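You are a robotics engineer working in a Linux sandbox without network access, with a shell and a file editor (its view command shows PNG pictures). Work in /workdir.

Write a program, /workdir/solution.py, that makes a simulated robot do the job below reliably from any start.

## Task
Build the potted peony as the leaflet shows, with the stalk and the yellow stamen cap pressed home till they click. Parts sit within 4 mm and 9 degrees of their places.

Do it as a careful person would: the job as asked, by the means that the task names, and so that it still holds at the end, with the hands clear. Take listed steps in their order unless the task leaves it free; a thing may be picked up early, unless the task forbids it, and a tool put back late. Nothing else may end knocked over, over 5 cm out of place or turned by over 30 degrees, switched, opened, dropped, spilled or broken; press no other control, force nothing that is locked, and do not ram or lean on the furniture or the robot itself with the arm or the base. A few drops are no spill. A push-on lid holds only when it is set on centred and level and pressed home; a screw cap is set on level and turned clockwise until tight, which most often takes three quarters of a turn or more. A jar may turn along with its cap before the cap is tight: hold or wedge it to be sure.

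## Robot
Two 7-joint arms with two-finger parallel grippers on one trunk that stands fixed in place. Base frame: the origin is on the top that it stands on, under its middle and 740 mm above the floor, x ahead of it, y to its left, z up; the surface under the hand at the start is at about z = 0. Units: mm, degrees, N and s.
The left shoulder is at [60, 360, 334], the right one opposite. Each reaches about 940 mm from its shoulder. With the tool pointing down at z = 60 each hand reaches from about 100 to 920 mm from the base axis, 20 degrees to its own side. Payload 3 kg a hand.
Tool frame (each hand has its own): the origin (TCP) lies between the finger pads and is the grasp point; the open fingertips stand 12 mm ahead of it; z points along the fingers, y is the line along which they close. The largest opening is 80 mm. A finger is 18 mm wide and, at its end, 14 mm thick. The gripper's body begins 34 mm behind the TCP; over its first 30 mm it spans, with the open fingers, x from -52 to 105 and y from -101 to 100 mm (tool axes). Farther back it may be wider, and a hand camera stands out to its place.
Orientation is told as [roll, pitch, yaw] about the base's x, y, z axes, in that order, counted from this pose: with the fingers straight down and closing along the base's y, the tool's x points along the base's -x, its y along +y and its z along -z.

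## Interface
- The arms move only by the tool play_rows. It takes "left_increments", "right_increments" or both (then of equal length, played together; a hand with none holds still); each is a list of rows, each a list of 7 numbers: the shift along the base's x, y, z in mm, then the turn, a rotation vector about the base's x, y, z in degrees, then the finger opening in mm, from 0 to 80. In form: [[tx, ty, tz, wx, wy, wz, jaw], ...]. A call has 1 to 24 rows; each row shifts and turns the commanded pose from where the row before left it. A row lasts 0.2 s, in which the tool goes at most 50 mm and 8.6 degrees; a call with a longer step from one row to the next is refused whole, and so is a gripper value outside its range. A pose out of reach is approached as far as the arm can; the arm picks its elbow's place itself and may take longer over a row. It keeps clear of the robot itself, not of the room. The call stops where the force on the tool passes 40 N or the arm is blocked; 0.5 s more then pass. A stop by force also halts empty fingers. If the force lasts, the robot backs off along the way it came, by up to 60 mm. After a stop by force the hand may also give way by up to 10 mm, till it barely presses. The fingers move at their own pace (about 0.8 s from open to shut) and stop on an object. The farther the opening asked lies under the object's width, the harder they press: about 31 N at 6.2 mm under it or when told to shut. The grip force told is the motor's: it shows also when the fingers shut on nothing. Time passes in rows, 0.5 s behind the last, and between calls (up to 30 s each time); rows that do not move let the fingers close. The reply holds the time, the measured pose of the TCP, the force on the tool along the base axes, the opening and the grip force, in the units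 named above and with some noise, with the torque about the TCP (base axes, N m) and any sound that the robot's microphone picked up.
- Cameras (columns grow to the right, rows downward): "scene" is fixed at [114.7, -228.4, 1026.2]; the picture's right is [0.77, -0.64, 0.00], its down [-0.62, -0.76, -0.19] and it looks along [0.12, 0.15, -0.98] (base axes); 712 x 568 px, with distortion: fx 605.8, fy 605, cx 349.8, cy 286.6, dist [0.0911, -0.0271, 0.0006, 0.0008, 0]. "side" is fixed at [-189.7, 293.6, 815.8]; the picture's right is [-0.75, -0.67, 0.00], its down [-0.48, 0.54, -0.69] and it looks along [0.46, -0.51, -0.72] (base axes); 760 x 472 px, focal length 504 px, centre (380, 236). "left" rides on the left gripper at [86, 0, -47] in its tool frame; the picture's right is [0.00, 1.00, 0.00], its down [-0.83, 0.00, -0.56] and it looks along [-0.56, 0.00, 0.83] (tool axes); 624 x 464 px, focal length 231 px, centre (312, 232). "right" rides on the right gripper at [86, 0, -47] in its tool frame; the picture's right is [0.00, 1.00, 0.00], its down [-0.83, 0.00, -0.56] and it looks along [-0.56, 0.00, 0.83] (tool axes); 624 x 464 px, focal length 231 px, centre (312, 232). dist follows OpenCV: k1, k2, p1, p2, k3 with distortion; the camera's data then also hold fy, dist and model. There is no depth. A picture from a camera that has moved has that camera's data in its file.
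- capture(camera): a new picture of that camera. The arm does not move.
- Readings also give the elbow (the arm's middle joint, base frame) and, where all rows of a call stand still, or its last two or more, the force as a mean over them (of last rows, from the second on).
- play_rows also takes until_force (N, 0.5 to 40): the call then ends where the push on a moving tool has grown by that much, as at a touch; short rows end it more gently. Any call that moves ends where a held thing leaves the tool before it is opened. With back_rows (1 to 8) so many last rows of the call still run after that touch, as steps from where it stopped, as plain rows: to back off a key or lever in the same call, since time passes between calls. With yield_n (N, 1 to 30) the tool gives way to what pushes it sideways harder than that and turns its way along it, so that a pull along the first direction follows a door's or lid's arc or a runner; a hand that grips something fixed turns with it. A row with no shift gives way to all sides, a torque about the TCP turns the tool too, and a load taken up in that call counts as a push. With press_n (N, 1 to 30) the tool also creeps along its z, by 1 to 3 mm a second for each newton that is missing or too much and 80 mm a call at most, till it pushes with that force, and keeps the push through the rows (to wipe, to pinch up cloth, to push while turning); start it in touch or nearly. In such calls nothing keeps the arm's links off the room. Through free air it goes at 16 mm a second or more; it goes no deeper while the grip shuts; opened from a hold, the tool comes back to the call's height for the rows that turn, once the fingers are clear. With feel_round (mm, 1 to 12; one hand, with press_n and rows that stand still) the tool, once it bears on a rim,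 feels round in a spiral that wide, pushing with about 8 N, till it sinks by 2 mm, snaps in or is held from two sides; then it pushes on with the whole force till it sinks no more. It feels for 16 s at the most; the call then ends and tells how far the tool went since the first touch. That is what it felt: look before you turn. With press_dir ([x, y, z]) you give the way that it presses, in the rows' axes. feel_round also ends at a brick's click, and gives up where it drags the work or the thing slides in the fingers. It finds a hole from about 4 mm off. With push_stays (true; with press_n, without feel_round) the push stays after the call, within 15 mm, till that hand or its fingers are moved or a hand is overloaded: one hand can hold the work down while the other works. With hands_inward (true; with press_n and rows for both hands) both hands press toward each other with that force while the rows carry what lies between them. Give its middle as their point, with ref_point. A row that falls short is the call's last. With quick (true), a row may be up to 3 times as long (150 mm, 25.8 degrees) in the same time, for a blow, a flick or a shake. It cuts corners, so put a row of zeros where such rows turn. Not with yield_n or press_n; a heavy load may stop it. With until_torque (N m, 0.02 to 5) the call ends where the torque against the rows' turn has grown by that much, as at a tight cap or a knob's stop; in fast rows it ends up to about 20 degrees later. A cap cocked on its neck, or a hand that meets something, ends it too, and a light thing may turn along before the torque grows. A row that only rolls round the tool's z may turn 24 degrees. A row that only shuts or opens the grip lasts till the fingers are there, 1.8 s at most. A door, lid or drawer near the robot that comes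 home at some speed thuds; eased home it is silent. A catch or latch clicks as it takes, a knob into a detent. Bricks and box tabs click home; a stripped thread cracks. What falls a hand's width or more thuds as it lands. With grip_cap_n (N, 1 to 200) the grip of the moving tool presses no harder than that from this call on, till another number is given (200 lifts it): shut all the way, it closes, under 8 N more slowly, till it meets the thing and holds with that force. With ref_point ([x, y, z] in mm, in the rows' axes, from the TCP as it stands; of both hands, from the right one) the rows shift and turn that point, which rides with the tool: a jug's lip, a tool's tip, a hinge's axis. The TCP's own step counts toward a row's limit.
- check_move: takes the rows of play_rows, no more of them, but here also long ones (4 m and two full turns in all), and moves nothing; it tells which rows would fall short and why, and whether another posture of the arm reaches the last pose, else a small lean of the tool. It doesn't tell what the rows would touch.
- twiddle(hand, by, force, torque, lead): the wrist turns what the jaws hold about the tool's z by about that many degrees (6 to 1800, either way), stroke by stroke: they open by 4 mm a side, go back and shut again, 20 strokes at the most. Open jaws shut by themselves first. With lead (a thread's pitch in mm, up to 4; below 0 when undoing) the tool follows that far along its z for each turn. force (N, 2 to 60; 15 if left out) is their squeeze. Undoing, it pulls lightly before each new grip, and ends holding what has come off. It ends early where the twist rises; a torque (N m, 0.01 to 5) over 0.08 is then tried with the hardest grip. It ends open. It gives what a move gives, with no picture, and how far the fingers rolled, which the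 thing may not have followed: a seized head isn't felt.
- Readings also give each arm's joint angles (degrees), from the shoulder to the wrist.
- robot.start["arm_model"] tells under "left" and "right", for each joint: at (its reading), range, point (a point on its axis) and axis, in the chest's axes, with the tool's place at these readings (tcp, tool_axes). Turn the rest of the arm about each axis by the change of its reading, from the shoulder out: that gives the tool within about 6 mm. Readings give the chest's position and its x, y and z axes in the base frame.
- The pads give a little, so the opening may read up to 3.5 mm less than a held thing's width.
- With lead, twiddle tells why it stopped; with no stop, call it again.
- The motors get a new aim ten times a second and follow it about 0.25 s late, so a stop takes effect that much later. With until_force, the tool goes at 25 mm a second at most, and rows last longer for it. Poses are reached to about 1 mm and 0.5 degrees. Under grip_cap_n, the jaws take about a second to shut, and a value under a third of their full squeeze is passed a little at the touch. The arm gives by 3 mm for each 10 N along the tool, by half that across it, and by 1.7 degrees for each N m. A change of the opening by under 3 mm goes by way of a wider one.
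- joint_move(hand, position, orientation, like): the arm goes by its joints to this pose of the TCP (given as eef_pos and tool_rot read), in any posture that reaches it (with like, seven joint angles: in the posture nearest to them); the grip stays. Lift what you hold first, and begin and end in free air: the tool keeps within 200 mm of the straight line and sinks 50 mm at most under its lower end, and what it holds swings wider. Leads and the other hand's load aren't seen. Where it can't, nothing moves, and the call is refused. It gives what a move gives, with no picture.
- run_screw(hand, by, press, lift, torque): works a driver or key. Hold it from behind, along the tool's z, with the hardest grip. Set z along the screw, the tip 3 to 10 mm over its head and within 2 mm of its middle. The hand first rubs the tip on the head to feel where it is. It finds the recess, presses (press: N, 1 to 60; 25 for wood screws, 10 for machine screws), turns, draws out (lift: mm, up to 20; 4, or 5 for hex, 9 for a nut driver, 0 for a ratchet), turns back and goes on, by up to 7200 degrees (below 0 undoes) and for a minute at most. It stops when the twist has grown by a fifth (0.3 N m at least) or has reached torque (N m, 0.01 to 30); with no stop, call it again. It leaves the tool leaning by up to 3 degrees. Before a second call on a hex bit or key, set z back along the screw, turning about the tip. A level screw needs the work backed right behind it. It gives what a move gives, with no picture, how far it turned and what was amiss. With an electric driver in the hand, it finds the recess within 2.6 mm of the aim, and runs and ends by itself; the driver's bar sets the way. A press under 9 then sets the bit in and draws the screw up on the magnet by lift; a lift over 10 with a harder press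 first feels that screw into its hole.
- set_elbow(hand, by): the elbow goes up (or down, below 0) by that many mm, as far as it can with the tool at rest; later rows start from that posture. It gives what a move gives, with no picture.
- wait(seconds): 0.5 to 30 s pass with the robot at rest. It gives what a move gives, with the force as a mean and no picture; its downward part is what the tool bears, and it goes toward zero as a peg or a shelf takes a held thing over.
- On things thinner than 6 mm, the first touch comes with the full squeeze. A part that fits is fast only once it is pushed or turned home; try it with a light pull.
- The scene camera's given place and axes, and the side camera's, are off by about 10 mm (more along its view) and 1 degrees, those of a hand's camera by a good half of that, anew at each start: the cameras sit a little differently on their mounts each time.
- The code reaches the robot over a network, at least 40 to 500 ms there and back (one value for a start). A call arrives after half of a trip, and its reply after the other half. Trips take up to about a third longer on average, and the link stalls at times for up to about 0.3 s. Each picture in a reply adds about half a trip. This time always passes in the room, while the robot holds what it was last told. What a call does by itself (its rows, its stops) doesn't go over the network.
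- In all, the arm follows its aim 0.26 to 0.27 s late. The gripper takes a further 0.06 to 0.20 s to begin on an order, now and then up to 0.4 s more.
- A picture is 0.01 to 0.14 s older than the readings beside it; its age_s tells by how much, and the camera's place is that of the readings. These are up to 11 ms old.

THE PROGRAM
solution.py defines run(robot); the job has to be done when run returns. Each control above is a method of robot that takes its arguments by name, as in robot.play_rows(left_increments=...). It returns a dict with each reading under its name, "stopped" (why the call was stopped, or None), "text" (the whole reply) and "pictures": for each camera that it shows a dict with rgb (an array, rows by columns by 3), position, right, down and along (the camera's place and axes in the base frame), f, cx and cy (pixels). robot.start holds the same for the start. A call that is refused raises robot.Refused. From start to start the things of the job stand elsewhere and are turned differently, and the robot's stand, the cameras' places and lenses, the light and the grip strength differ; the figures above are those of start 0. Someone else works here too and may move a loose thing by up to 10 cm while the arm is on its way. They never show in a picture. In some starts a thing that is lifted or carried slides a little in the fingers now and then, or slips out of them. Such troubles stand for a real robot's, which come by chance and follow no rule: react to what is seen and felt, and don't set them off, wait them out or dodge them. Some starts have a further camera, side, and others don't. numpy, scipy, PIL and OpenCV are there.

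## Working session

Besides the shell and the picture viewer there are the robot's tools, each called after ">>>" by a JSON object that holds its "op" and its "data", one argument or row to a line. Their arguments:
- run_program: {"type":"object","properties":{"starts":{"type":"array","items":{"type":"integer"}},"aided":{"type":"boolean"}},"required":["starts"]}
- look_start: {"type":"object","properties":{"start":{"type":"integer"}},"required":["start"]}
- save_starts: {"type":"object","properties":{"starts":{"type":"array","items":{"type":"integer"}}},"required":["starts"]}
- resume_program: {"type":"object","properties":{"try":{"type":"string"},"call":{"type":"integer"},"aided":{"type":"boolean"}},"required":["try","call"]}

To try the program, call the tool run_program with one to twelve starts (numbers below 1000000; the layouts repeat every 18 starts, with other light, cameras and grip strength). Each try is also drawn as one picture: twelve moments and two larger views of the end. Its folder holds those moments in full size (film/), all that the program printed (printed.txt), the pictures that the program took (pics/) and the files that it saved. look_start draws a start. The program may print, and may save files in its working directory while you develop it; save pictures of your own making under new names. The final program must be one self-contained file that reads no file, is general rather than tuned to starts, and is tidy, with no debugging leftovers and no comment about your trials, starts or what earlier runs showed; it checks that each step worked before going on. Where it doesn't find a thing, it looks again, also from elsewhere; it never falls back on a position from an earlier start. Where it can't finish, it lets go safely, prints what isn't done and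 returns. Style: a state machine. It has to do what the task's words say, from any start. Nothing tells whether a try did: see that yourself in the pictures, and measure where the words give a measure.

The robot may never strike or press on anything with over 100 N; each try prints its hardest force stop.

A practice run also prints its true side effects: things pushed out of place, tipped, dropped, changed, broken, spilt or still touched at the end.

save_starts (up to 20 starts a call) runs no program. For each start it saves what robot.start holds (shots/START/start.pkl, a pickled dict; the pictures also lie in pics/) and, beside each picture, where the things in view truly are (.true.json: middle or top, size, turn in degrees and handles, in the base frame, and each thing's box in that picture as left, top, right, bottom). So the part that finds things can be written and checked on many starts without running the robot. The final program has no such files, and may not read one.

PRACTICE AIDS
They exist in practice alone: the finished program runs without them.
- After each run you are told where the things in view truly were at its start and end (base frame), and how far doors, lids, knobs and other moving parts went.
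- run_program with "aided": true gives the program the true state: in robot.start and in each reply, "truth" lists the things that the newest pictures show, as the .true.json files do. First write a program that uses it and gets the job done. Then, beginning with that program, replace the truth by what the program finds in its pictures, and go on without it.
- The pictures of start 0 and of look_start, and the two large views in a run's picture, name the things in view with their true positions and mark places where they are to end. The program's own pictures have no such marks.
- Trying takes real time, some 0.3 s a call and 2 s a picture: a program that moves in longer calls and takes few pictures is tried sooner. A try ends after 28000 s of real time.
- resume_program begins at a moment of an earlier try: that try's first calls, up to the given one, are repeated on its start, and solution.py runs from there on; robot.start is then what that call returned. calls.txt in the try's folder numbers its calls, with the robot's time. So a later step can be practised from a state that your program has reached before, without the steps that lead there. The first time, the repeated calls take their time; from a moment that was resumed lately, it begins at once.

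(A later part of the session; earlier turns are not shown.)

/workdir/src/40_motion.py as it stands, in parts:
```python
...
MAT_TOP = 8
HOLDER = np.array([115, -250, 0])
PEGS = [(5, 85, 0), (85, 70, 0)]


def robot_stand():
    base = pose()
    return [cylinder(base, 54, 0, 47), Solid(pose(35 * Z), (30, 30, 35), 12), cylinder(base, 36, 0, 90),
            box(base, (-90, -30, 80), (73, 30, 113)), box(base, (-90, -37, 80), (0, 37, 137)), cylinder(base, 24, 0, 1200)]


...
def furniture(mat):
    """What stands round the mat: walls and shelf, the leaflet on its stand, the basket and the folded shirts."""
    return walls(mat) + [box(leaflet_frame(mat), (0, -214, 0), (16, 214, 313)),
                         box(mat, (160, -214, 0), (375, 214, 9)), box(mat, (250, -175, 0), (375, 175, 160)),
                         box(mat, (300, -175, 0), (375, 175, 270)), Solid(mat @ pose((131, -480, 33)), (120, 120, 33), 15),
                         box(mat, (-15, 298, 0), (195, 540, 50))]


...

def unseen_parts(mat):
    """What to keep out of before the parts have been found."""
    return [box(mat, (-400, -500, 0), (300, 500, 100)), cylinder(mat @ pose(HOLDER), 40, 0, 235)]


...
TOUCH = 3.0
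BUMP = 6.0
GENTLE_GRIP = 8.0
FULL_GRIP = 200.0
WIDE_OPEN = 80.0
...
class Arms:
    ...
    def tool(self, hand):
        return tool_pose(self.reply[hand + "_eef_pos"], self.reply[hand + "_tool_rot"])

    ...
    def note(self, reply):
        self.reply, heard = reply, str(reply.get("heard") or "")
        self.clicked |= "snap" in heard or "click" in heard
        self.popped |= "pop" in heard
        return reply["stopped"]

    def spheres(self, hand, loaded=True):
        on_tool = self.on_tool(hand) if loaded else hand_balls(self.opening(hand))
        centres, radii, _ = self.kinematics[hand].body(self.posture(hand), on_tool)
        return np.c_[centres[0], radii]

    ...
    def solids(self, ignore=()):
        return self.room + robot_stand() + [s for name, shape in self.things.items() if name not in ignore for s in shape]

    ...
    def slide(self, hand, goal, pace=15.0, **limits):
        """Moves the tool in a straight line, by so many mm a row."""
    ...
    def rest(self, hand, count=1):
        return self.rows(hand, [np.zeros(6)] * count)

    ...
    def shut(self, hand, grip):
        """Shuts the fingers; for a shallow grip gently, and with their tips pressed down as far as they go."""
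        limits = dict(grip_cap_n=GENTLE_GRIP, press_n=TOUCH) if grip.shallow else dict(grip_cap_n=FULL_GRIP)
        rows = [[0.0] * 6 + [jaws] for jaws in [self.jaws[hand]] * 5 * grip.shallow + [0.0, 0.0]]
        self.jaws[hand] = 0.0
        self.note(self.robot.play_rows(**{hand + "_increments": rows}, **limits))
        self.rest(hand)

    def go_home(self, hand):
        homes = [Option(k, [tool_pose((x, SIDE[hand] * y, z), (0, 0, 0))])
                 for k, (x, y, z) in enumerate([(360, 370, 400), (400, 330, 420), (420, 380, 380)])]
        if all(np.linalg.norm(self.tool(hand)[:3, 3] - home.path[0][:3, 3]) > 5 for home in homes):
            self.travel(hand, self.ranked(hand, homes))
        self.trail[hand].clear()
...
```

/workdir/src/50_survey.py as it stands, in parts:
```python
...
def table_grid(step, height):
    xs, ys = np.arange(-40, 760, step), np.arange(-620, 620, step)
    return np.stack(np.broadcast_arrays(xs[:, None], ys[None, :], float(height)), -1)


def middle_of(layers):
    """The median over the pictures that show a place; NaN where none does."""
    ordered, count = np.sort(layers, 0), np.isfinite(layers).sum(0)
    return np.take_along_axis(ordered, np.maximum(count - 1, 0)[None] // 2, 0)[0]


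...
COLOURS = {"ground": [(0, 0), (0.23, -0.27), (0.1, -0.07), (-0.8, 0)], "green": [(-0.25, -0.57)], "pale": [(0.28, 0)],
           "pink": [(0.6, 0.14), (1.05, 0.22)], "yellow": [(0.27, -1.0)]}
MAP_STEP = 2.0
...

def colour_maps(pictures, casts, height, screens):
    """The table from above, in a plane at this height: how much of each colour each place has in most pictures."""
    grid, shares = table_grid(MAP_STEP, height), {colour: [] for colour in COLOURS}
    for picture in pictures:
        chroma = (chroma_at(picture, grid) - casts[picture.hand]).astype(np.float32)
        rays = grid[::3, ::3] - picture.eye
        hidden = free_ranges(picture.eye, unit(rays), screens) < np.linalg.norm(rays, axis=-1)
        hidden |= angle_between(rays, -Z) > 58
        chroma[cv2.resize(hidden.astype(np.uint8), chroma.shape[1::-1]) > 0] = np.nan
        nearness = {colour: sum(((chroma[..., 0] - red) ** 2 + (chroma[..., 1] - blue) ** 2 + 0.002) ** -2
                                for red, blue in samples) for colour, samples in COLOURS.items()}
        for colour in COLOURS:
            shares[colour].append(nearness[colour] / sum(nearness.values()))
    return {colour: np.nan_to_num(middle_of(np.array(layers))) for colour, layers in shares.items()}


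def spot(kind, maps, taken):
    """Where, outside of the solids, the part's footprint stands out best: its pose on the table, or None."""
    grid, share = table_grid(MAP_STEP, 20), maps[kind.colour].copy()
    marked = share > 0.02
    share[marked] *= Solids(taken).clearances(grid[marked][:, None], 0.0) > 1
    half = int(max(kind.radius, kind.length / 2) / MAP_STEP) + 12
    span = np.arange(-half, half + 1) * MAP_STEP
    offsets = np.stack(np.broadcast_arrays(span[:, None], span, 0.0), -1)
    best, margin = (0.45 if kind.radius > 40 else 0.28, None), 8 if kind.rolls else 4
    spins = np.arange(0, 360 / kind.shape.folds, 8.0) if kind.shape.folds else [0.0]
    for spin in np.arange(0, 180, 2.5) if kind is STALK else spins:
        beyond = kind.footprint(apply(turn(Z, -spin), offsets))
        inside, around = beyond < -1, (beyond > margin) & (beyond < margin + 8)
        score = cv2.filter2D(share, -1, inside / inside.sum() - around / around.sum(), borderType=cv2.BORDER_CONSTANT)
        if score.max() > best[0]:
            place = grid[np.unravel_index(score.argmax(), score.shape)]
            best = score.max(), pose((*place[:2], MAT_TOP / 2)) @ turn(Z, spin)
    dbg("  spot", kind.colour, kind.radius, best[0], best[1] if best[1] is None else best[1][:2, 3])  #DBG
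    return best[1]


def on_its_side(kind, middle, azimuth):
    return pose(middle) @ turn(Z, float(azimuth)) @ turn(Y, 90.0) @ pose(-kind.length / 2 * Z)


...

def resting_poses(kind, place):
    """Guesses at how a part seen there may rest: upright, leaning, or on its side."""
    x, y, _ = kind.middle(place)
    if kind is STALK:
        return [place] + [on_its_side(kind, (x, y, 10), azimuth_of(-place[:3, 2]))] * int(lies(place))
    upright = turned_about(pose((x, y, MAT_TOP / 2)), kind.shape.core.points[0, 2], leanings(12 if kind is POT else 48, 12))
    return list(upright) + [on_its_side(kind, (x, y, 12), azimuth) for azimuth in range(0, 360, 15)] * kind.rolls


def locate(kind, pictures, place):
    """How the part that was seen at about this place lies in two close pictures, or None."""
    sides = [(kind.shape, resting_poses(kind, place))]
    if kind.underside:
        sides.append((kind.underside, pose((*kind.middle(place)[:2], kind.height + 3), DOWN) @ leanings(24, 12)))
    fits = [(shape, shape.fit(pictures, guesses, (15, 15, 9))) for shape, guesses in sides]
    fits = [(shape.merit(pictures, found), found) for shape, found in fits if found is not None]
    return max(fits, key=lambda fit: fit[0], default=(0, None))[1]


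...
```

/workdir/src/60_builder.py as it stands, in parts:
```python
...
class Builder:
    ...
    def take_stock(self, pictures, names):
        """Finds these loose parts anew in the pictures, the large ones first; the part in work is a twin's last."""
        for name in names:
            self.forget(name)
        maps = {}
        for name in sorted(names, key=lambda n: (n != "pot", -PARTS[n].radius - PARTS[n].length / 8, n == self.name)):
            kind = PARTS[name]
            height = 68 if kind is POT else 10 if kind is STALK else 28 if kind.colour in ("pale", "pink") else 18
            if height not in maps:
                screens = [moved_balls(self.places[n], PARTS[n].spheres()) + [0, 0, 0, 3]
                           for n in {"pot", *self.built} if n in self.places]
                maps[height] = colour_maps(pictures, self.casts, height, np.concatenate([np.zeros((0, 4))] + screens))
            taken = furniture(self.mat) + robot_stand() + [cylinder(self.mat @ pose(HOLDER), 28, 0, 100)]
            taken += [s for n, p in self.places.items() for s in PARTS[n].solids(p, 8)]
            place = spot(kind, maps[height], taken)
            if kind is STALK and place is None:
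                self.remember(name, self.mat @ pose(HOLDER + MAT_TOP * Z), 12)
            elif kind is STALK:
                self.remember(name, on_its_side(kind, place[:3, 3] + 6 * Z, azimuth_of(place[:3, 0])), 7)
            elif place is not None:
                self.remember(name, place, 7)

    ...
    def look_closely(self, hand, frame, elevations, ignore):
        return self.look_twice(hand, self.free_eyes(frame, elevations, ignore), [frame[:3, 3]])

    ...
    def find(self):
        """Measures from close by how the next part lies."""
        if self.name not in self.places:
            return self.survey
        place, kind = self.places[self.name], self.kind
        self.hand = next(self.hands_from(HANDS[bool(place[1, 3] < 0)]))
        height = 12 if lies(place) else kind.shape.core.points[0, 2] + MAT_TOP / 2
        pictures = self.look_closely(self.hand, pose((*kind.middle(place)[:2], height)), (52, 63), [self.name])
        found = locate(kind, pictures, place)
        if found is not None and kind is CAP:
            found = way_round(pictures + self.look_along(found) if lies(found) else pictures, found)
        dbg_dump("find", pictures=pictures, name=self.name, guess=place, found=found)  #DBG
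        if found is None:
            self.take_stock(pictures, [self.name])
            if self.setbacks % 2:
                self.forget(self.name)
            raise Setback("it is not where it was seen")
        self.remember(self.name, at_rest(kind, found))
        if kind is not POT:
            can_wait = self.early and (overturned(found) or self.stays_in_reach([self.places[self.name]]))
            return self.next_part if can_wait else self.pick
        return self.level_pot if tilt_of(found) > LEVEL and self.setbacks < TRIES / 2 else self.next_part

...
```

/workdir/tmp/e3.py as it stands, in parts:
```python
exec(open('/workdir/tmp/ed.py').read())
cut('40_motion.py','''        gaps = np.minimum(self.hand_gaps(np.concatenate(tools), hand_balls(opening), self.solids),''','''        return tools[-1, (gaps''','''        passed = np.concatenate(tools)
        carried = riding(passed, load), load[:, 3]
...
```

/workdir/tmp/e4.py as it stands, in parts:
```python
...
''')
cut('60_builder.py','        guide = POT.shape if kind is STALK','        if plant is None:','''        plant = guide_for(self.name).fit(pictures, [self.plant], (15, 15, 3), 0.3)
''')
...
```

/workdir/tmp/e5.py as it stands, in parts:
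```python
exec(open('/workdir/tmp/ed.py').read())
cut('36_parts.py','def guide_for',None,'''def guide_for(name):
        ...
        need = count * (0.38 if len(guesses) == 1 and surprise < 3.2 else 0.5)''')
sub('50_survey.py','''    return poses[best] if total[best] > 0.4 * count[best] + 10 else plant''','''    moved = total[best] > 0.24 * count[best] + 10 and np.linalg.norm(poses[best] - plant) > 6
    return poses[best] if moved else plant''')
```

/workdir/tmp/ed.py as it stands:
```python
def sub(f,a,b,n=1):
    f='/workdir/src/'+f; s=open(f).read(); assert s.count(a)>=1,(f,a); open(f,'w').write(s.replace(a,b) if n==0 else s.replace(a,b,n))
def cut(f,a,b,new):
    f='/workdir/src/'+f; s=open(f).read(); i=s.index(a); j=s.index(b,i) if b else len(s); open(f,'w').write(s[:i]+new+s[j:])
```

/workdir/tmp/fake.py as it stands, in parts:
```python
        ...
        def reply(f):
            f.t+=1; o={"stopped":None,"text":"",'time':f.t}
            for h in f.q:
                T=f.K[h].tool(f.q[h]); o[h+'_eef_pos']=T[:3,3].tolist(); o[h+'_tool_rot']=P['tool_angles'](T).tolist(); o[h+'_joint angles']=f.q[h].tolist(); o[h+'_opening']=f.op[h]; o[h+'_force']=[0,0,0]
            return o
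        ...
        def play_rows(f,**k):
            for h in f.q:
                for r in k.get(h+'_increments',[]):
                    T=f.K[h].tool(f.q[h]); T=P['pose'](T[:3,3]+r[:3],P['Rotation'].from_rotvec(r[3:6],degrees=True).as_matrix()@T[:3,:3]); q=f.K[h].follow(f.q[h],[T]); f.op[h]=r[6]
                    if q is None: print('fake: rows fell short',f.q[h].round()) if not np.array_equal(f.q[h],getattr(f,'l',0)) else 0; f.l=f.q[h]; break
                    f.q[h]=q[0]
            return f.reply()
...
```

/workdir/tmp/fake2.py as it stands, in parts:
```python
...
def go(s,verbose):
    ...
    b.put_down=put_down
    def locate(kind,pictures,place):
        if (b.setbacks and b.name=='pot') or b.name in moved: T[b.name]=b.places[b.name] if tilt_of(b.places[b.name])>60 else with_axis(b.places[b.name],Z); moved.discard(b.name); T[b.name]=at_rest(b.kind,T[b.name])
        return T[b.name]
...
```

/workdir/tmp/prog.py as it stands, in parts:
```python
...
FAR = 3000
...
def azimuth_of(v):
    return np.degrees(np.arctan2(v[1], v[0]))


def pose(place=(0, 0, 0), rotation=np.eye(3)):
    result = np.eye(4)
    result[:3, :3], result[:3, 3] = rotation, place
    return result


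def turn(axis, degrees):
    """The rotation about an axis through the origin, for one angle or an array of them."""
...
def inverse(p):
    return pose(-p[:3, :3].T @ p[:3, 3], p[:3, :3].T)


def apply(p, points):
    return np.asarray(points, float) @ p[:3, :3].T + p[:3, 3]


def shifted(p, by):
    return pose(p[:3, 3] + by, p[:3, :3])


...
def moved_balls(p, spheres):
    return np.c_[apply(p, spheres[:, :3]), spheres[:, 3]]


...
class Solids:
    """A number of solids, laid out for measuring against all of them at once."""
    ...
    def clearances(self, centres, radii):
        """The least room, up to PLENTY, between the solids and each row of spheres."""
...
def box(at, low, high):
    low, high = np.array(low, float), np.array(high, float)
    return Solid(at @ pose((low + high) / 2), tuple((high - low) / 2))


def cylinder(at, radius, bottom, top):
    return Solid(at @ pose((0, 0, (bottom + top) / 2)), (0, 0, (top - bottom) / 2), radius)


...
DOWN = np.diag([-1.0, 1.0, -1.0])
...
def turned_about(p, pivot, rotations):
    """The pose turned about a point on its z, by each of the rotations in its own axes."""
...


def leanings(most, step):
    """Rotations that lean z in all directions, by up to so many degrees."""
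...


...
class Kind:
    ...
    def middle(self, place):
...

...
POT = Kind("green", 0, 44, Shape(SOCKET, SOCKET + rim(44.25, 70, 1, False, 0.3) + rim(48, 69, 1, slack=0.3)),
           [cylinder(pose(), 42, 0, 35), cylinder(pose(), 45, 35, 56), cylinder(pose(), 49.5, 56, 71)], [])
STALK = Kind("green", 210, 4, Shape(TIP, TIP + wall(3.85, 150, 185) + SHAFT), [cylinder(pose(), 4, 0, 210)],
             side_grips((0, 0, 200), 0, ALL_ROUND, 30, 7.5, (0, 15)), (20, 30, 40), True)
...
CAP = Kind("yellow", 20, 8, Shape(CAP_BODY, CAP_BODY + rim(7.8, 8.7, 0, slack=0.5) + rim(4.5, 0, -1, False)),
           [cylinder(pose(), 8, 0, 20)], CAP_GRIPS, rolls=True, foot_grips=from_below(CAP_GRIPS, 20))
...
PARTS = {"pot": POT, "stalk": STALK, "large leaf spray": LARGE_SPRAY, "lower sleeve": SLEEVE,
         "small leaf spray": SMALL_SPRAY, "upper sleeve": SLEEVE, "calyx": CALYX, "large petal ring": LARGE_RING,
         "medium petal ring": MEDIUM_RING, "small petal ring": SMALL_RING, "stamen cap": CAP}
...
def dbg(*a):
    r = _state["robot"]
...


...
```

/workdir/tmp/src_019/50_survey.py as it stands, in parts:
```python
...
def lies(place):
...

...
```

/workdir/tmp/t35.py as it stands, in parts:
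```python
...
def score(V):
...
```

```bash
cd /workdir; cat > tmp/e6.py <<'EOF'
exec(open('/workdir/tmp/ed.py').read())
sub('40_motion.py','''PEGS = [(5, 85, 0), (85, 70, 0)]
''','''PEGS = [(5, 85, 0), (85, 70, 0)]
SHIRTS = np.array([(-28, 318, 0), (205, 520, 41)])
''')
sub('40_motion.py','''                         box(mat, (-15, 298, 0), (195, 540, 50))]''','''                         box(mat, *SHIRTS)]''')
sub('40_motion.py','''def unseen_parts(mat):''','''def level_under(mat, points):
    """About how high a part that lies at these points has its foot: on the mat or the table, or on the shirts."""
    on_shirts = (np.abs(apply(inverse(mat), points) - SHIRTS.mean(0)) < np.ptp(SHIRTS, axis=0) / 2)[..., :2].all(-1)
    return np.where(on_shirts, SHIRTS[1, 2], MAT_TOP / 2)


def unseen_parts(mat):''')
sub('40_motion.py','''        self.note(self.robot.play_rows(**{hand + "_increments": rows}, **limits))
        self.rest(hand)
''','''        self.note(self.robot.play_rows(**{hand + "_increments": rows}, **limits))
        self.rest(hand)
        force = np.array(self.reply[hand + "_force"])
        if np.linalg.norm(force) > BUMP:
            # A part that has swung between the fingers bears on the ground: the hand gives way.
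            dbg("  gives way", force)  #DBG
            self.slide(hand, shifted(self.tool(hand), np.clip(force * GIVE, -8, 8)), 2)
''')
sub('40_motion.py','''BUMP = 6.0
''','''BUMP = 6.0
GIVE = np.array([0.15, 0.15, 0.4])
''')
sub('50_survey.py','''def middle_of(layers):''','''def ground_grid(mat, height):
    """A fine grid over the table, so high above what a part may lie on."""
    grid = table_grid(MAP_STEP, height)
    return grid + level_under(mat, grid)[..., None] * Z


def middle_of(layers):''')
sub('50_survey.py','''def colour_maps(pictures, casts, height, screens):
    """The table from above, in a plane at this height: how much of each colour each place has in most pictures."""
    grid, shares = table_grid(MAP_STEP, height), {colour: [] for colour in COLOURS}''','''def colour_maps(pictures, casts, grid, screens):
    """The table from above: how much of each colour each place of the grid has in most pictures."""
    shares = {colour: [] for colour in COLOURS}''')
sub('50_survey.py','''def spot(kind, maps, taken):
    """Where, outside of the solids, the part's footprint stands out best: its pose on the table, or None."""
    grid, share = table_grid(MAP_STEP, 20), maps[kind.colour].copy()
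    marked = share > 0.02
    share[marked] *= Solids(taken).clearances(grid[marked][:, None], 0.0) > 1''','''def spot(kind, maps, ground, taken):
    """Where, outside of the solids, the part's footprint stands out best: its pose on the ground, or None."""
    share = maps[kind.colour].copy()
    marked = share > 0.02
    share[marked] *= Solids(taken).clearances(ground[marked][:, None] + 16 * Z, 0.0) > 1''')
sub('50_survey.py','''            place = grid[np.unravel_index(score.argmax(), score.shape)]
            best = score.max(), pose((*place[:2], MAT_TOP / 2)) @ turn(Z, spin)''','''            best = score.max(), pose(ground[np.unravel_index(score.argmax(), score.shape)]) @ turn(Z, spin)''')
cut('50_survey.py','def resting_poses','    fits = [(shape, shape.fit','''def resting_poses(kind, place, foot):
    """Guesses at how a part that was seen over this foot may rest: upright, leaning, or on its side."""
    if kind is STALK:
        return [place] + [on_its_side(kind, foot + 6 * Z, azimuth_of(-place[:3, 2]))] * int(lies(place))
    upright = turned_about(pose(foot), kind.shape.core.points[0, 2], leanings(12 if kind is POT else 48, 12))
    return list(upright) + [on_its_side(kind, foot + 8 * Z, azimuth) for azimuth in range(0, 360, 15)] * kind.rolls


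def locate(kind, pictures, place, foot):
    """How the part that was seen at about this place, over this foot, lies in two close pictures, or None."""
    sides = [(kind.shape, resting_poses(kind, place, foot))]
    if kind.underside:
        sides.append((kind.underside, pose(foot + (kind.height - 1) * Z, DOWN) @ leanings(24, 12)))
''')
cut('60_builder.py','        maps = {}\n','            if kind is STALK and place is None:','''        maps, ground = {}, ground_grid(self.mat)
        for name in sorted(names, key=lambda n: (n != "pot", -PARTS[n].radius - PARTS[n].length / 8, n == self.name)):
            kind = PARTS[name]
            height = 64 if kind is POT else 6 if kind is STALK else 24 if kind.colour in ("pale", "pink") else 14
            if height not in maps:
                screens = [moved_balls(self.places[n], PARTS[n].spheres()) + [0, 0, 0, 3]
                           for n in {"pot", *self.built} if n in self.places]
                maps[height] = colour_maps(pictures, self.casts, ground + height * Z,
                                           np.concatenate([np.zeros((0, 4))] + screens))
            taken = furniture(self.mat) + robot_stand() + [cylinder(self.mat @ pose(HOLDER), 28, 0, 100)]
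            taken += [s for n, p in self.places.items() for s in PARTS[n].solids(p, 8)]
            place = spot(kind, maps[height], ground, taken + [box(self.mat, SHIRTS[0], SHIRTS[1] + FAR * Z)])
            if place is None and name == self.name and self.setbacks % 3:
                # The shirts come last, since their printed flowers have the colours of parts.
                place = spot(kind, maps[height], ground, taken)
''')
sub('50_survey.py','''def ground_grid(mat, height):
    """A fine grid over the table, so high above what a part may lie on."""
    grid = table_grid(MAP_STEP, height)
''','''def ground_grid(mat):
    """A fine grid of the places where a part may have its foot."""
    grid = table_grid(MAP_STEP, 0)
''')
cut('60_builder.py','        height = 12 if lies(place)','        if found is not None and kind is CAP','''        foot = kind.middle(place) * [1, 1, 0] + level_under(self.mat, kind.middle(place)) * Z
        height = 8 if lies(place) else kind.shape.core.points[0, 2]
        pictures = self.look_closely(self.hand, pose(foot + height * Z), (52, 63), [self.name])
        found = locate(kind, pictures, place, foot)
''')
sub('60_builder.py','STALK and place is None:\n','STALK and place is None:\n')
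EOF
python3 tmp/e6.py; sed -i 's/def locate(kind,pictures,place):/def locate(kind,pictures,place,foot):/' tmp/fake2.py; python3 build.py lib; grep -n "MAP_STEP =" src/*.py; sed -n '/def take_stock/,/def holds_part/p' src/60_builder.py
```

```text
src/50_survey.py:71:MAP_STEP = 2.0
    def take_stock(self, pictures, names):
        """Finds these loose parts anew in the pictures, the large ones first; the part in work is a twin's last."""
        for name in names:
            self.forget(name)
        maps, ground = {}, ground_grid(self.mat)
        for name in sorted(names, key=lambda n: (n != "pot", -PARTS[n].radius - PARTS[n].length / 8, n == self.name)):
            kind = PARTS[name]
            height = 64 if kind is POT else 6 if kind is STALK else 24 if kind.colour in ("pale", "pink") else 14
            if height not in maps:
                screens = [moved_balls(self.places[n], PARTS[n].spheres()) + [0, 0, 0, 3]
                           for n in {"pot", *self.built} if n in self.places]
                maps[height] = colour_maps(pictures, self.casts, ground + height * Z,
                                           np.concatenate([np.zeros((0, 4))] + screens))
            taken = furniture(self.mat) + robot_stand() + [cylinder(self.mat @ pose(HOLDER), 28, 0, 100)]
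            taken += [s for n, p in self.places.items() for s in PARTS[n].solids(p, 8)]
            place = spot(kind, maps[height], ground, taken + [box(self.mat, SHIRTS[0], SHIRTS[1] + FAR * Z)])
            if place is None and name == self.name and self.setbacks % 3:
                # The shirts come last, since their printed flowers have the colours of parts.
                place = spot(kind, maps[height], ground, taken)
            if kind is STALK and place is None:
                self.remember(name, self.mat @ pose(HOLDER + MAT_TOP * Z), 12)
            elif kind is STALK:
                self.remember(name, on_its_side(kind, place[:3, 3] + 6 * Z, azimuth_of(place[:3, 0])), 7)
            elif place is not None:
                self.remember(name, place, 7)

    def holds_part(self):
```

```bash
cd /workdir && ls && wc -l src/* && cat build.py && ls runs | tail -15
```

```text
build.py
dev
pics
runs
shots
solution.py
src
start0
tmp
   195 src/10_geometry.py
   145 src/20_arm.py
   131 src/30_camera.py
   185 src/34_outline.py
   219 src/36_parts.py
   487 src/40_motion.py
   212 src/50_survey.py
   775 src/60_builder.py
    40 src/dev_bound.py
    53 src/dev_collect.py
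    40 src/dev_probe.py
    32 src/dev_push.py
   129 src/dev_tail.py
    29 src/dev_why.py
  2672 total
import sys,glob,re
mode=sys.argv[1]
extra=sys.argv[2:]
files=sorted(glob.glob('/workdir/src/[0-9]*.py'))
s=''.join(open(f).read() for f in files)
if mode=='final':
    s=''.join(l for l in s.splitlines(True) if not l.rstrip().endswith('#DBG'))
    open('/workdir/solution.py','w').write(s.rstrip('\n')+'\n')
else:
    s+=''.join(open(f).read() for f in extra)+open('/workdir/src/dev_tail.py').read()
    open('/workdir/solution.py' if mode=='dev' else '/workdir/tmp/prog.py','w').write(s)
compile(s,'solution','exec')
023_start52
023_start53
024_start47
025_start17
025_start48
025_start7
025_start9
026_start48
027_start48
028_start48
028_start54
028_start58
028_start69
029_start30
029_start48
```

```bash
cd /workdir && cat src/10_geometry.py src/20_arm.py
```

```text
"""Builds the potted peony of the leaflet.

Lengths are in mm and angles in degrees; a pose is a 4 x 4 matrix in the base frame. The pose of a part has its
origin in the middle of the part's foot and its z along the part's bore, upward in the finished plant.
"""
import itertools
from dataclasses import dataclass, replace
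from functools import cached_property

import cv2
import numpy as np
from scipy.interpolate import CubicSpline
from scipy.optimize import least_squares
from scipy.spatial.distance import cdist
from scipy.spatial.transform import Rotation

X, Y, Z = np.eye(3)
FAR = 3000
PLENTY = 45
HANDS = ("left", "right")
OTHER = {"left": "right", "right": "left"}
SIDE = {"left": 1, "right": -1}


class Setback(Exception):
    """A step did not work; the state machine decides how to go on."""


class Refusal(Setback):
    """A move was not made, for want of a free way or because the robot would not make it."""


# ---------------------------------------------------------------------------------------------------- geometry

def unit(v):
    return np.asarray(v, float) / np.linalg.norm(v, axis=-1, keepdims=True)


def angle_between(a, b):
    return np.degrees(np.arccos(np.clip(np.sum(unit(a) * unit(b), -1), -1, 1)))


def heading(azimuth, elevation=0.0):
    a, e = np.broadcast_arrays(np.radians(azimuth), np.radians(elevation))
    return np.stack([np.cos(a) * np.cos(e), np.sin(a) * np.cos(e), np.sin(e)], -1)


def azimuth_of(v):
    return np.degrees(np.arctan2(v[1], v[0]))


def pose(place=(0, 0, 0), rotation=np.eye(3)):
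    result = np.eye(4)
    result[:3, :3], result[:3, 3] = rotation, place
    return result


def turn(axis, degrees):
    """The rotation about an axis through the origin, for one angle or an array of them."""
    x, y, z = unit(axis)
    k = np.array([[0, -z, y], [z, 0, -x], [-y, x, 0]])
    a = np.radians(degrees)[..., None, None]
    result = np.zeros(np.shape(degrees) + (4, 4)) + np.eye(4)
    result[..., :3, :3] += np.sin(a) * k + (1 - np.cos(a)) * (k @ k)
    return result


def inverse(p):
    return pose(-p[:3, :3].T @ p[:3, 3], p[:3, :3].T)


def apply(p, points):
    return np.asarray(points, float) @ p[:3, :3].T + p[:3, 3]


def shifted(p, by):
    return pose(p[:3, 3] + by, p[:3, :3])


def with_axis(p, axis):
    """The pose turned the shortest way, about its origin, so that its z lies along the axis."""
    across = np.cross(p[:3, 2], unit(axis))
    if np.linalg.norm(across) < 1e-9:
        across = p[:3, 0]
    return pose(p[:3, 3], turn(across, angle_between(p[:3, 2], axis))[:3, :3] @ p[:3, :3])


def end_for_end(p, length):
    return p @ pose(length * Z) @ turn(X, 180.0)


def tilt_of(p):
    return angle_between(p[:3, 2], Z)


def lies(p):
    return 60 < tilt_of(p) < 120


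def overturned(p):
    return tilt_of(p) >= 120


def difference(a, b):
    """The shift and the rotation vector that lead from pose a to pose b."""
    return b[:3, 3] - a[:3, 3], Rotation.from_matrix(b[:3, :3] @ a[:3, :3].T).as_rotvec(degrees=True)


def alike(a, b):
    return np.linalg.norm(a[:3, 3] - b[:3, 3]) < 4 and np.abs(a[:3, :3] - b[:3, :3]).max() < 0.08


def between(a, b, share):
    shift, twist = difference(a, b)
    return pose(a[:3, 3] + share * shift, Rotation.from_rotvec(share * twist, degrees=True).as_matrix() @ a[:3, :3])


def circle(radius, z, count):
    return heading(np.arange(count) * 360 / count) * radius + z * Z


def balls(start, end, count, radius):
    """A row of spheres, each given as x, y, z and radius."""
    return np.c_[np.linspace(start, end, count), np.full(count, float(radius))]


def moved_balls(p, spheres):
    return np.c_[apply(p, spheres[:, :3]), spheres[:, 3]]


def riding(poses, spheres):
    """The centres of the spheres, in a row for each of the poses that they ride on."""
    return spheres[:, :3] @ poses[:, :3, :3].transpose(0, 2, 1) + poses[:, None, :3, 3]


@dataclass
class Solid:
    """A box with rounded upright edges; with no width and depth, a cylinder."""
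    at: np.ndarray
    half: tuple
    radius: float = 0.0


class Solids:
    """A number of solids, laid out for measuring against all of them at once."""

    def __init__(self, solids):
        self.at = np.reshape([s.at for s in solids], (-1, 4, 4))
        self.half, self.radius = np.reshape([s.half for s in solids], (-1, 3)), np.array([s.radius for s in solids])
        span = np.einsum("sij,sj->si", np.abs(self.at[:, :3, :3]), self.half + self.radius[:, None] * (X + Y)) + PLENTY
        self.low, self.high = self.at[:, :3, 3] - span, self.at[:, :3, 3] + span

    def clearances(self, centres, radii):
        """The least room, up to PLENTY, between the solids and each row of spheres."""
        points, sizes = centres.reshape(-1, 3), np.broadcast_to(radii, centres.shape[:-1]).ravel()
        near = np.ones((len(self.at), len(points)), bool)
        for axis, low, high in zip(points.T, self.low.T, self.high.T):
            near &= (axis + sizes > low[:, None]) & (axis - sizes < high[:, None])
        s, p = np.nonzero(near)
        x, y, z = (np.abs(np.einsum("nij,ni->nj", self.at[s, :3, :3], points[p] - self.at[s, :3, 3])) - self.half[s]).T
        flat = np.hypot(np.maximum(x, 0), np.maximum(y, 0)) + np.minimum(np.maximum(x, y), 0) - self.radius[s]
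        apart = np.hypot(np.maximum(flat, 0), np.maximum(z, 0)) + np.minimum(np.maximum(flat, z), 0)
        room = np.full(len(points), float(PLENTY))
        np.minimum.at(room, p, apart - sizes[p])
        return room.reshape(centres.shape[:-1]).min(-1)


def sphere_clearances(spheres, centres, radii):
    """The least room, up to PLENTY, between these spheres and each row of others."""
    points, sizes = centres.reshape(-1, 3), np.broadcast_to(radii, centres.shape[:-1]).reshape(-1, 1)
    low, high = spheres[:, :3] - spheres[:, 3:] - PLENTY, spheres[:, :3] + spheres[:, 3:] + PLENTY
    met = ((high > (points - sizes).min(0)) & (low < (points + sizes).max(0))).all(1)
    room = np.full(len(points), float(PLENTY))
    if met.any():
        near = ((points + sizes > low[met].min(0)) & (points - sizes < high[met].max(0))).all(1)
        room[near] = (cdist(points[near], spheres[met, :3]) - spheres[met, 3]).min(1) - sizes[near, 0]
    return np.minimum(room.reshape(centres.shape[:-1]).min(-1), PLENTY)


def least_gaps(centres, radii, some, others):
    """The least room between two choices of the spheres in each row."""
    a, b = centres[:, some], centres[:, others]
    squares = (a ** 2).sum(-1)[..., None] + (b ** 2).sum(-1)[:, None] - 2 * a @ b.transpose(0, 2, 1)
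    return (np.sqrt(np.abs(squares)) - radii[some, None] - radii[others]).min((1, 2))


def box(at, low, high):
    low, high = np.array(low, float), np.array(high, float)
    return Solid(at @ pose((low + high) / 2), tuple((high - low) / 2))


def cylinder(at, radius, bottom, top):
    return Solid(at @ pose((0, 0, (bottom + top) / 2)), (0, 0, (top - bottom) / 2), radius)


# ---------------------------------------------------------------------------------------------------- the arm's shape

DOWN = np.diag([-1.0, 1.0, -1.0])
FINGERTIP = 12.5
LINKS = [(0, 333, 0), (0, 0, -90), (0, 316, 90), (82.5, 0, 90), (-82.5, 384, -90), (0, 0, 90), (88, 0, 90)]
FLANGE_TO_TOOL = pose((0, 0, 207)) @ turn(Z, 135.0)
JOINT_SIGNS = {"left": (-1, 1, -1, -1, -1, -1, -1), "right": (1, 1, 1, -1, 1, -1, 1)}
JOINT_ZEROS = np.array([0, 0, 0, 0, 0, 180, 45.0])
LEAN_BACK = 55
JOINT_LEVERS = np.array([11, 12, 8, 10, 4.5, 5, 2.2])
LINK_BALLS = [
    np.r_[balls((-12, 0, 10), (-75, 0, 10), 2, 100), balls((0, 0, 110), (0, 0, 110), 1, 70)],
    np.r_[balls((0, -75, 0), (0, -25, 0), 2, 66), balls((0, -10, -90), (0, 0, -160), 2, 66)],
    np.r_[balls((0, 0, 75), (0, 0, 25), 2, 66), balls((0, -90, 15), (0, -170, 0), 3, 66)],
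    np.r_[balls((0, 0, -100), (20, 10, -55), 2, 64), balls((82, 55, 0), (82, 15, 0), 2, 64)],
    np.r_[balls((0, 0, 55), (0, 0, 15), 2, 64), balls((-82, 100, 0), (-60, 55, 10), 2, 64)],
    np.r_[balls((0, 0, -225), (0, 25, -185), 2, 62), balls((0, 65, -145), (0, 85, -55), 4, 44),
          balls((0, 78, 0), (0, 35, 0), 2, 58)],
    np.r_[balls((0, 0, 5), (45, 5, 5), 2, 55), balls((88, 35, 0), (88, -15, 0), 3, 54)],
    np.r_[balls((0, 0, 78), (0, 0, 78), 1, 52), balls((-52, -52, 80), (52, 52, 80), 5, 32)],
]
LINK_MIRRORS = [(1, -1, 1, 1), (1, -1, 1, 1), (1, 1, -1, 1), (1, -1, 1, 1), (1, 1, -1, 1), (1, -1, 1, 1),
                (1, 1, -1, 1), (1, 1, 1, 1)]
PALM_BALLS = np.r_[
    balls((0, -70, -67), (0, 70, -67), 7, 33), balls((0, -72, -96), (0, 72, -96), 5, 35),
    balls((11, -89, -45), (11, 89, -45), 9, 12), balls((-11, -89, -45), (-11, 89, -45), 9, 12),
    balls((0, -88, -62), (0, -88, -110), 3, 19), balls((0, 88, -62), (0, 88, -110), 3, 19),
    balls((-41, -11, -54), (-41, -11, -76), 2, 14), balls((-41, 11, -54), (-41, 11, -76), 2, 14)]
CAMERA_BALLS = np.r_[balls((95, -8, -64), (95, 8, -64), 2, 21.5), balls((74, 0, -77), (44, 0, -94), 3, 12)]
WRIST_BALLS = balls((0, 0, -130), (0, 0, -205), 2, 50)
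FINGER_BALLS = np.r_[
    balls((-7, 2, FINGERTIP - 2), (7, 2, FINGERTIP - 2), 2, 2),
    balls((-7, 12, FINGERTIP - 2), (7, 12, FINGERTIP - 2), 2, 2),
    balls((0, 7, 3), (0, 8, -6), 2, 8.5), balls((0, 14, -17), (0, 17, -28), 2, 11)]


def finger_balls(opening):
    finger = FINGER_BALLS + [0, opening / 2, 0, 0]
    return np.r_[finger, finger * [1, -1, 1, 1]]


def hand_balls(opening):
    return np.r_[PALM_BALLS, CAMERA_BALLS, finger_balls(opening)]


def tool_pose(place, angles):
    return pose(place, Rotation.from_euler("xyz", angles, degrees=True).as_matrix() @ DOWN)


def tool_angles(p):
    r = p[:3, :3] @ DOWN
    pitch = np.arctan2(-r[2, 0], np.hypot(r[0, 0], r[1, 0]))
    yaw = np.arctan2(r[1, 0], r[0, 0])
    rest = turn(Z, -np.degrees(yaw))[:3, :3] @ r
    return np.degrees([np.arctan2(-rest[1, 2], rest[1, 1]), pitch, yaw])


class Kinematics:
    """One arm's joints: where its links are, and which postures reach a pose."""

    def __init__(self, hand, start):
        model = start["arm_model"][hand]
        self.signs = np.array(JOINT_SIGNS[hand])
        self.low, self.high = np.array(model["range"], float).T
        self.low[1] = max(self.low[1], -LEAN_BACK)
        self.shoulder = np.add(model["point"][0], start["chest position"])
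        self.foot = pose(self.shoulder - LINKS[0][1] * Z)
        self.link_balls = [b * (mirror if hand == "left" else 1) for b, mirror in zip(LINK_BALLS, LINK_MIRRORS)]
        self.mounts = np.array([turn(X, float(twist)) @ pose((length, 0, height)) for length, height, twist in LINKS])

    def frames(self, postures):
        """The poses of the foot, the seven links and the tool, for each posture."""
        turns = self.mounts @ turn(Z, np.atleast_2d(postures) * self.signs + JOINT_ZEROS)
        chain = [np.broadcast_to(self.foot, (len(turns), 4, 4))]
        for joint in range(7):
            chain.append(chain[-1] @ turns[:, joint])
        return np.stack(chain + [chain[-1] @ FLANGE_TO_TOOL], 1)

    def tool(self, posture):
        return self.frames(posture)[0, -1]

    def elbow(self, posture):
        return self.frames(posture)[0, 4, :3, 3]

    def slack(self, postures):
        """How far the joint nearest to its limit is from it."""
        return np.minimum(postures - self.low, self.high - postures).min(-1)

    def solutions(self, tool):
        """All postures that reach the tool pose, for a row of angles of the last joint."""
        def rz(a):
            return turn(Z, np.degrees(a))[..., :3, :3]

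        quarter = np.array([X, -Z, Y])
        offset, upper, fore, wrist = LINKS[3][0], LINKS[2][1], LINKS[4][1], LINKS[6][0]
        flange = tool @ inverse(FLANGE_TO_TOOL)
        q7 = np.radians(np.arange(-160, 161, 4.0))
        r6 = flange[:3, :3] @ rz(-q7) @ quarter.T
        reach = self.shoulder - flange[:3, 3] + wrist * r6[:, :, 0]
        a, b = np.hypot(offset, upper), np.hypot(offset, fore)
        bend = (a * a + b * b - (reach ** 2).sum(1)) / (2 * a * b)
        q4 = np.arccos(np.clip(bend, -1, 1)) - np.pi - np.arctan(offset / upper) - np.arctan(offset / fore)
        ux = offset - offset * np.cos(q4) - upper * np.sin(q4)
        uy = offset * np.sin(q4) - upper * np.cos(q4) - fore
        seen = np.einsum("nij,ni->nj", r6, reach)
        sine = seen[:, 2] / ux
        possible = (np.abs(bend) < 1) & (np.abs(sine) < 1)
        found = []
        for q5 in np.arcsin(np.clip(sine, -1, 1)), np.pi - np.arcsin(np.clip(sine, -1, 1)):
            q6 = np.arctan2(uy, ux * np.cos(q5)) - np.arctan2(seen[:, 1], seen[:, 0])
            r3 = r6 @ rz(-q6) @ quarter.T @ rz(-q5) @ quarter @ rz(-q4) @ quarter.T
            q1, q2 = np.arctan2(r3[:, 1, 2], r3[:, 0, 2]), np.arccos(np.clip(r3[:, 2, 2], -1, 1))
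            q3 = np.arctan2(r3[:, 2, 1], -r3[:, 2, 0])
            for shoulder in (q1, q2, q3), (q1 + np.pi, -q2, q3 + np.pi):
                found.append(np.stack([*shoulder, q4, q5, q6, q7], 1)[possible])
        middle = (self.low + self.high) / 2
        postures = ((np.degrees(np.concatenate(found)) - JOINT_ZEROS) * self.signs - middle + 180) % 360 - 180 + middle
        return postures[self.slack(postures) > 3]

    def follow(self, posture, tools):
        """The postures that the arm passes when the tool goes through the poses, or None where it cannot."""
        passed = [posture]
        for tool in tools:
            for _ in range(7):
                frames = self.frames(posture)[0]
                miss = np.concatenate(difference(frames[-1], tool))
                if np.abs(miss).max() < 0.1:
                    break
                axes = frames[1:8, :3, 2] * self.signs[:, None]
                rates = np.c_[np.radians(np.cross(axes, frames[-1, :3, 3] - frames[1:8, :3, 3])), axes]
                willing = rates * np.clip(np.minimum(posture - self.low, self.high - posture) / 20, 0.05, 1)[:, None]
                posture = posture + willing @ np.linalg.solve(rates.T @ willing + 1e-3 * np.eye(6), miss)
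            if np.abs(miss).max() > 0.1 or self.slack(posture) < 3 or np.linalg.norm(posture - passed[-1]) > 25:
                return None
            passed.append(posture)
        return np.array(passed[1:])

    def body(self, postures, on_tool):
        """Centres and radii of the spheres of the arm and of what rides on its tool, and the link of each."""
        frames, groups = self.frames(postures), self.link_balls + [on_tool]
        centres = [riding(frames[:, k], group) for k, group in enumerate(groups)]
        links = np.repeat(np.arange(len(groups)), [len(g) for g in groups])
        return np.concatenate(centres, 1), np.concatenate(groups)[:, 3], links
```

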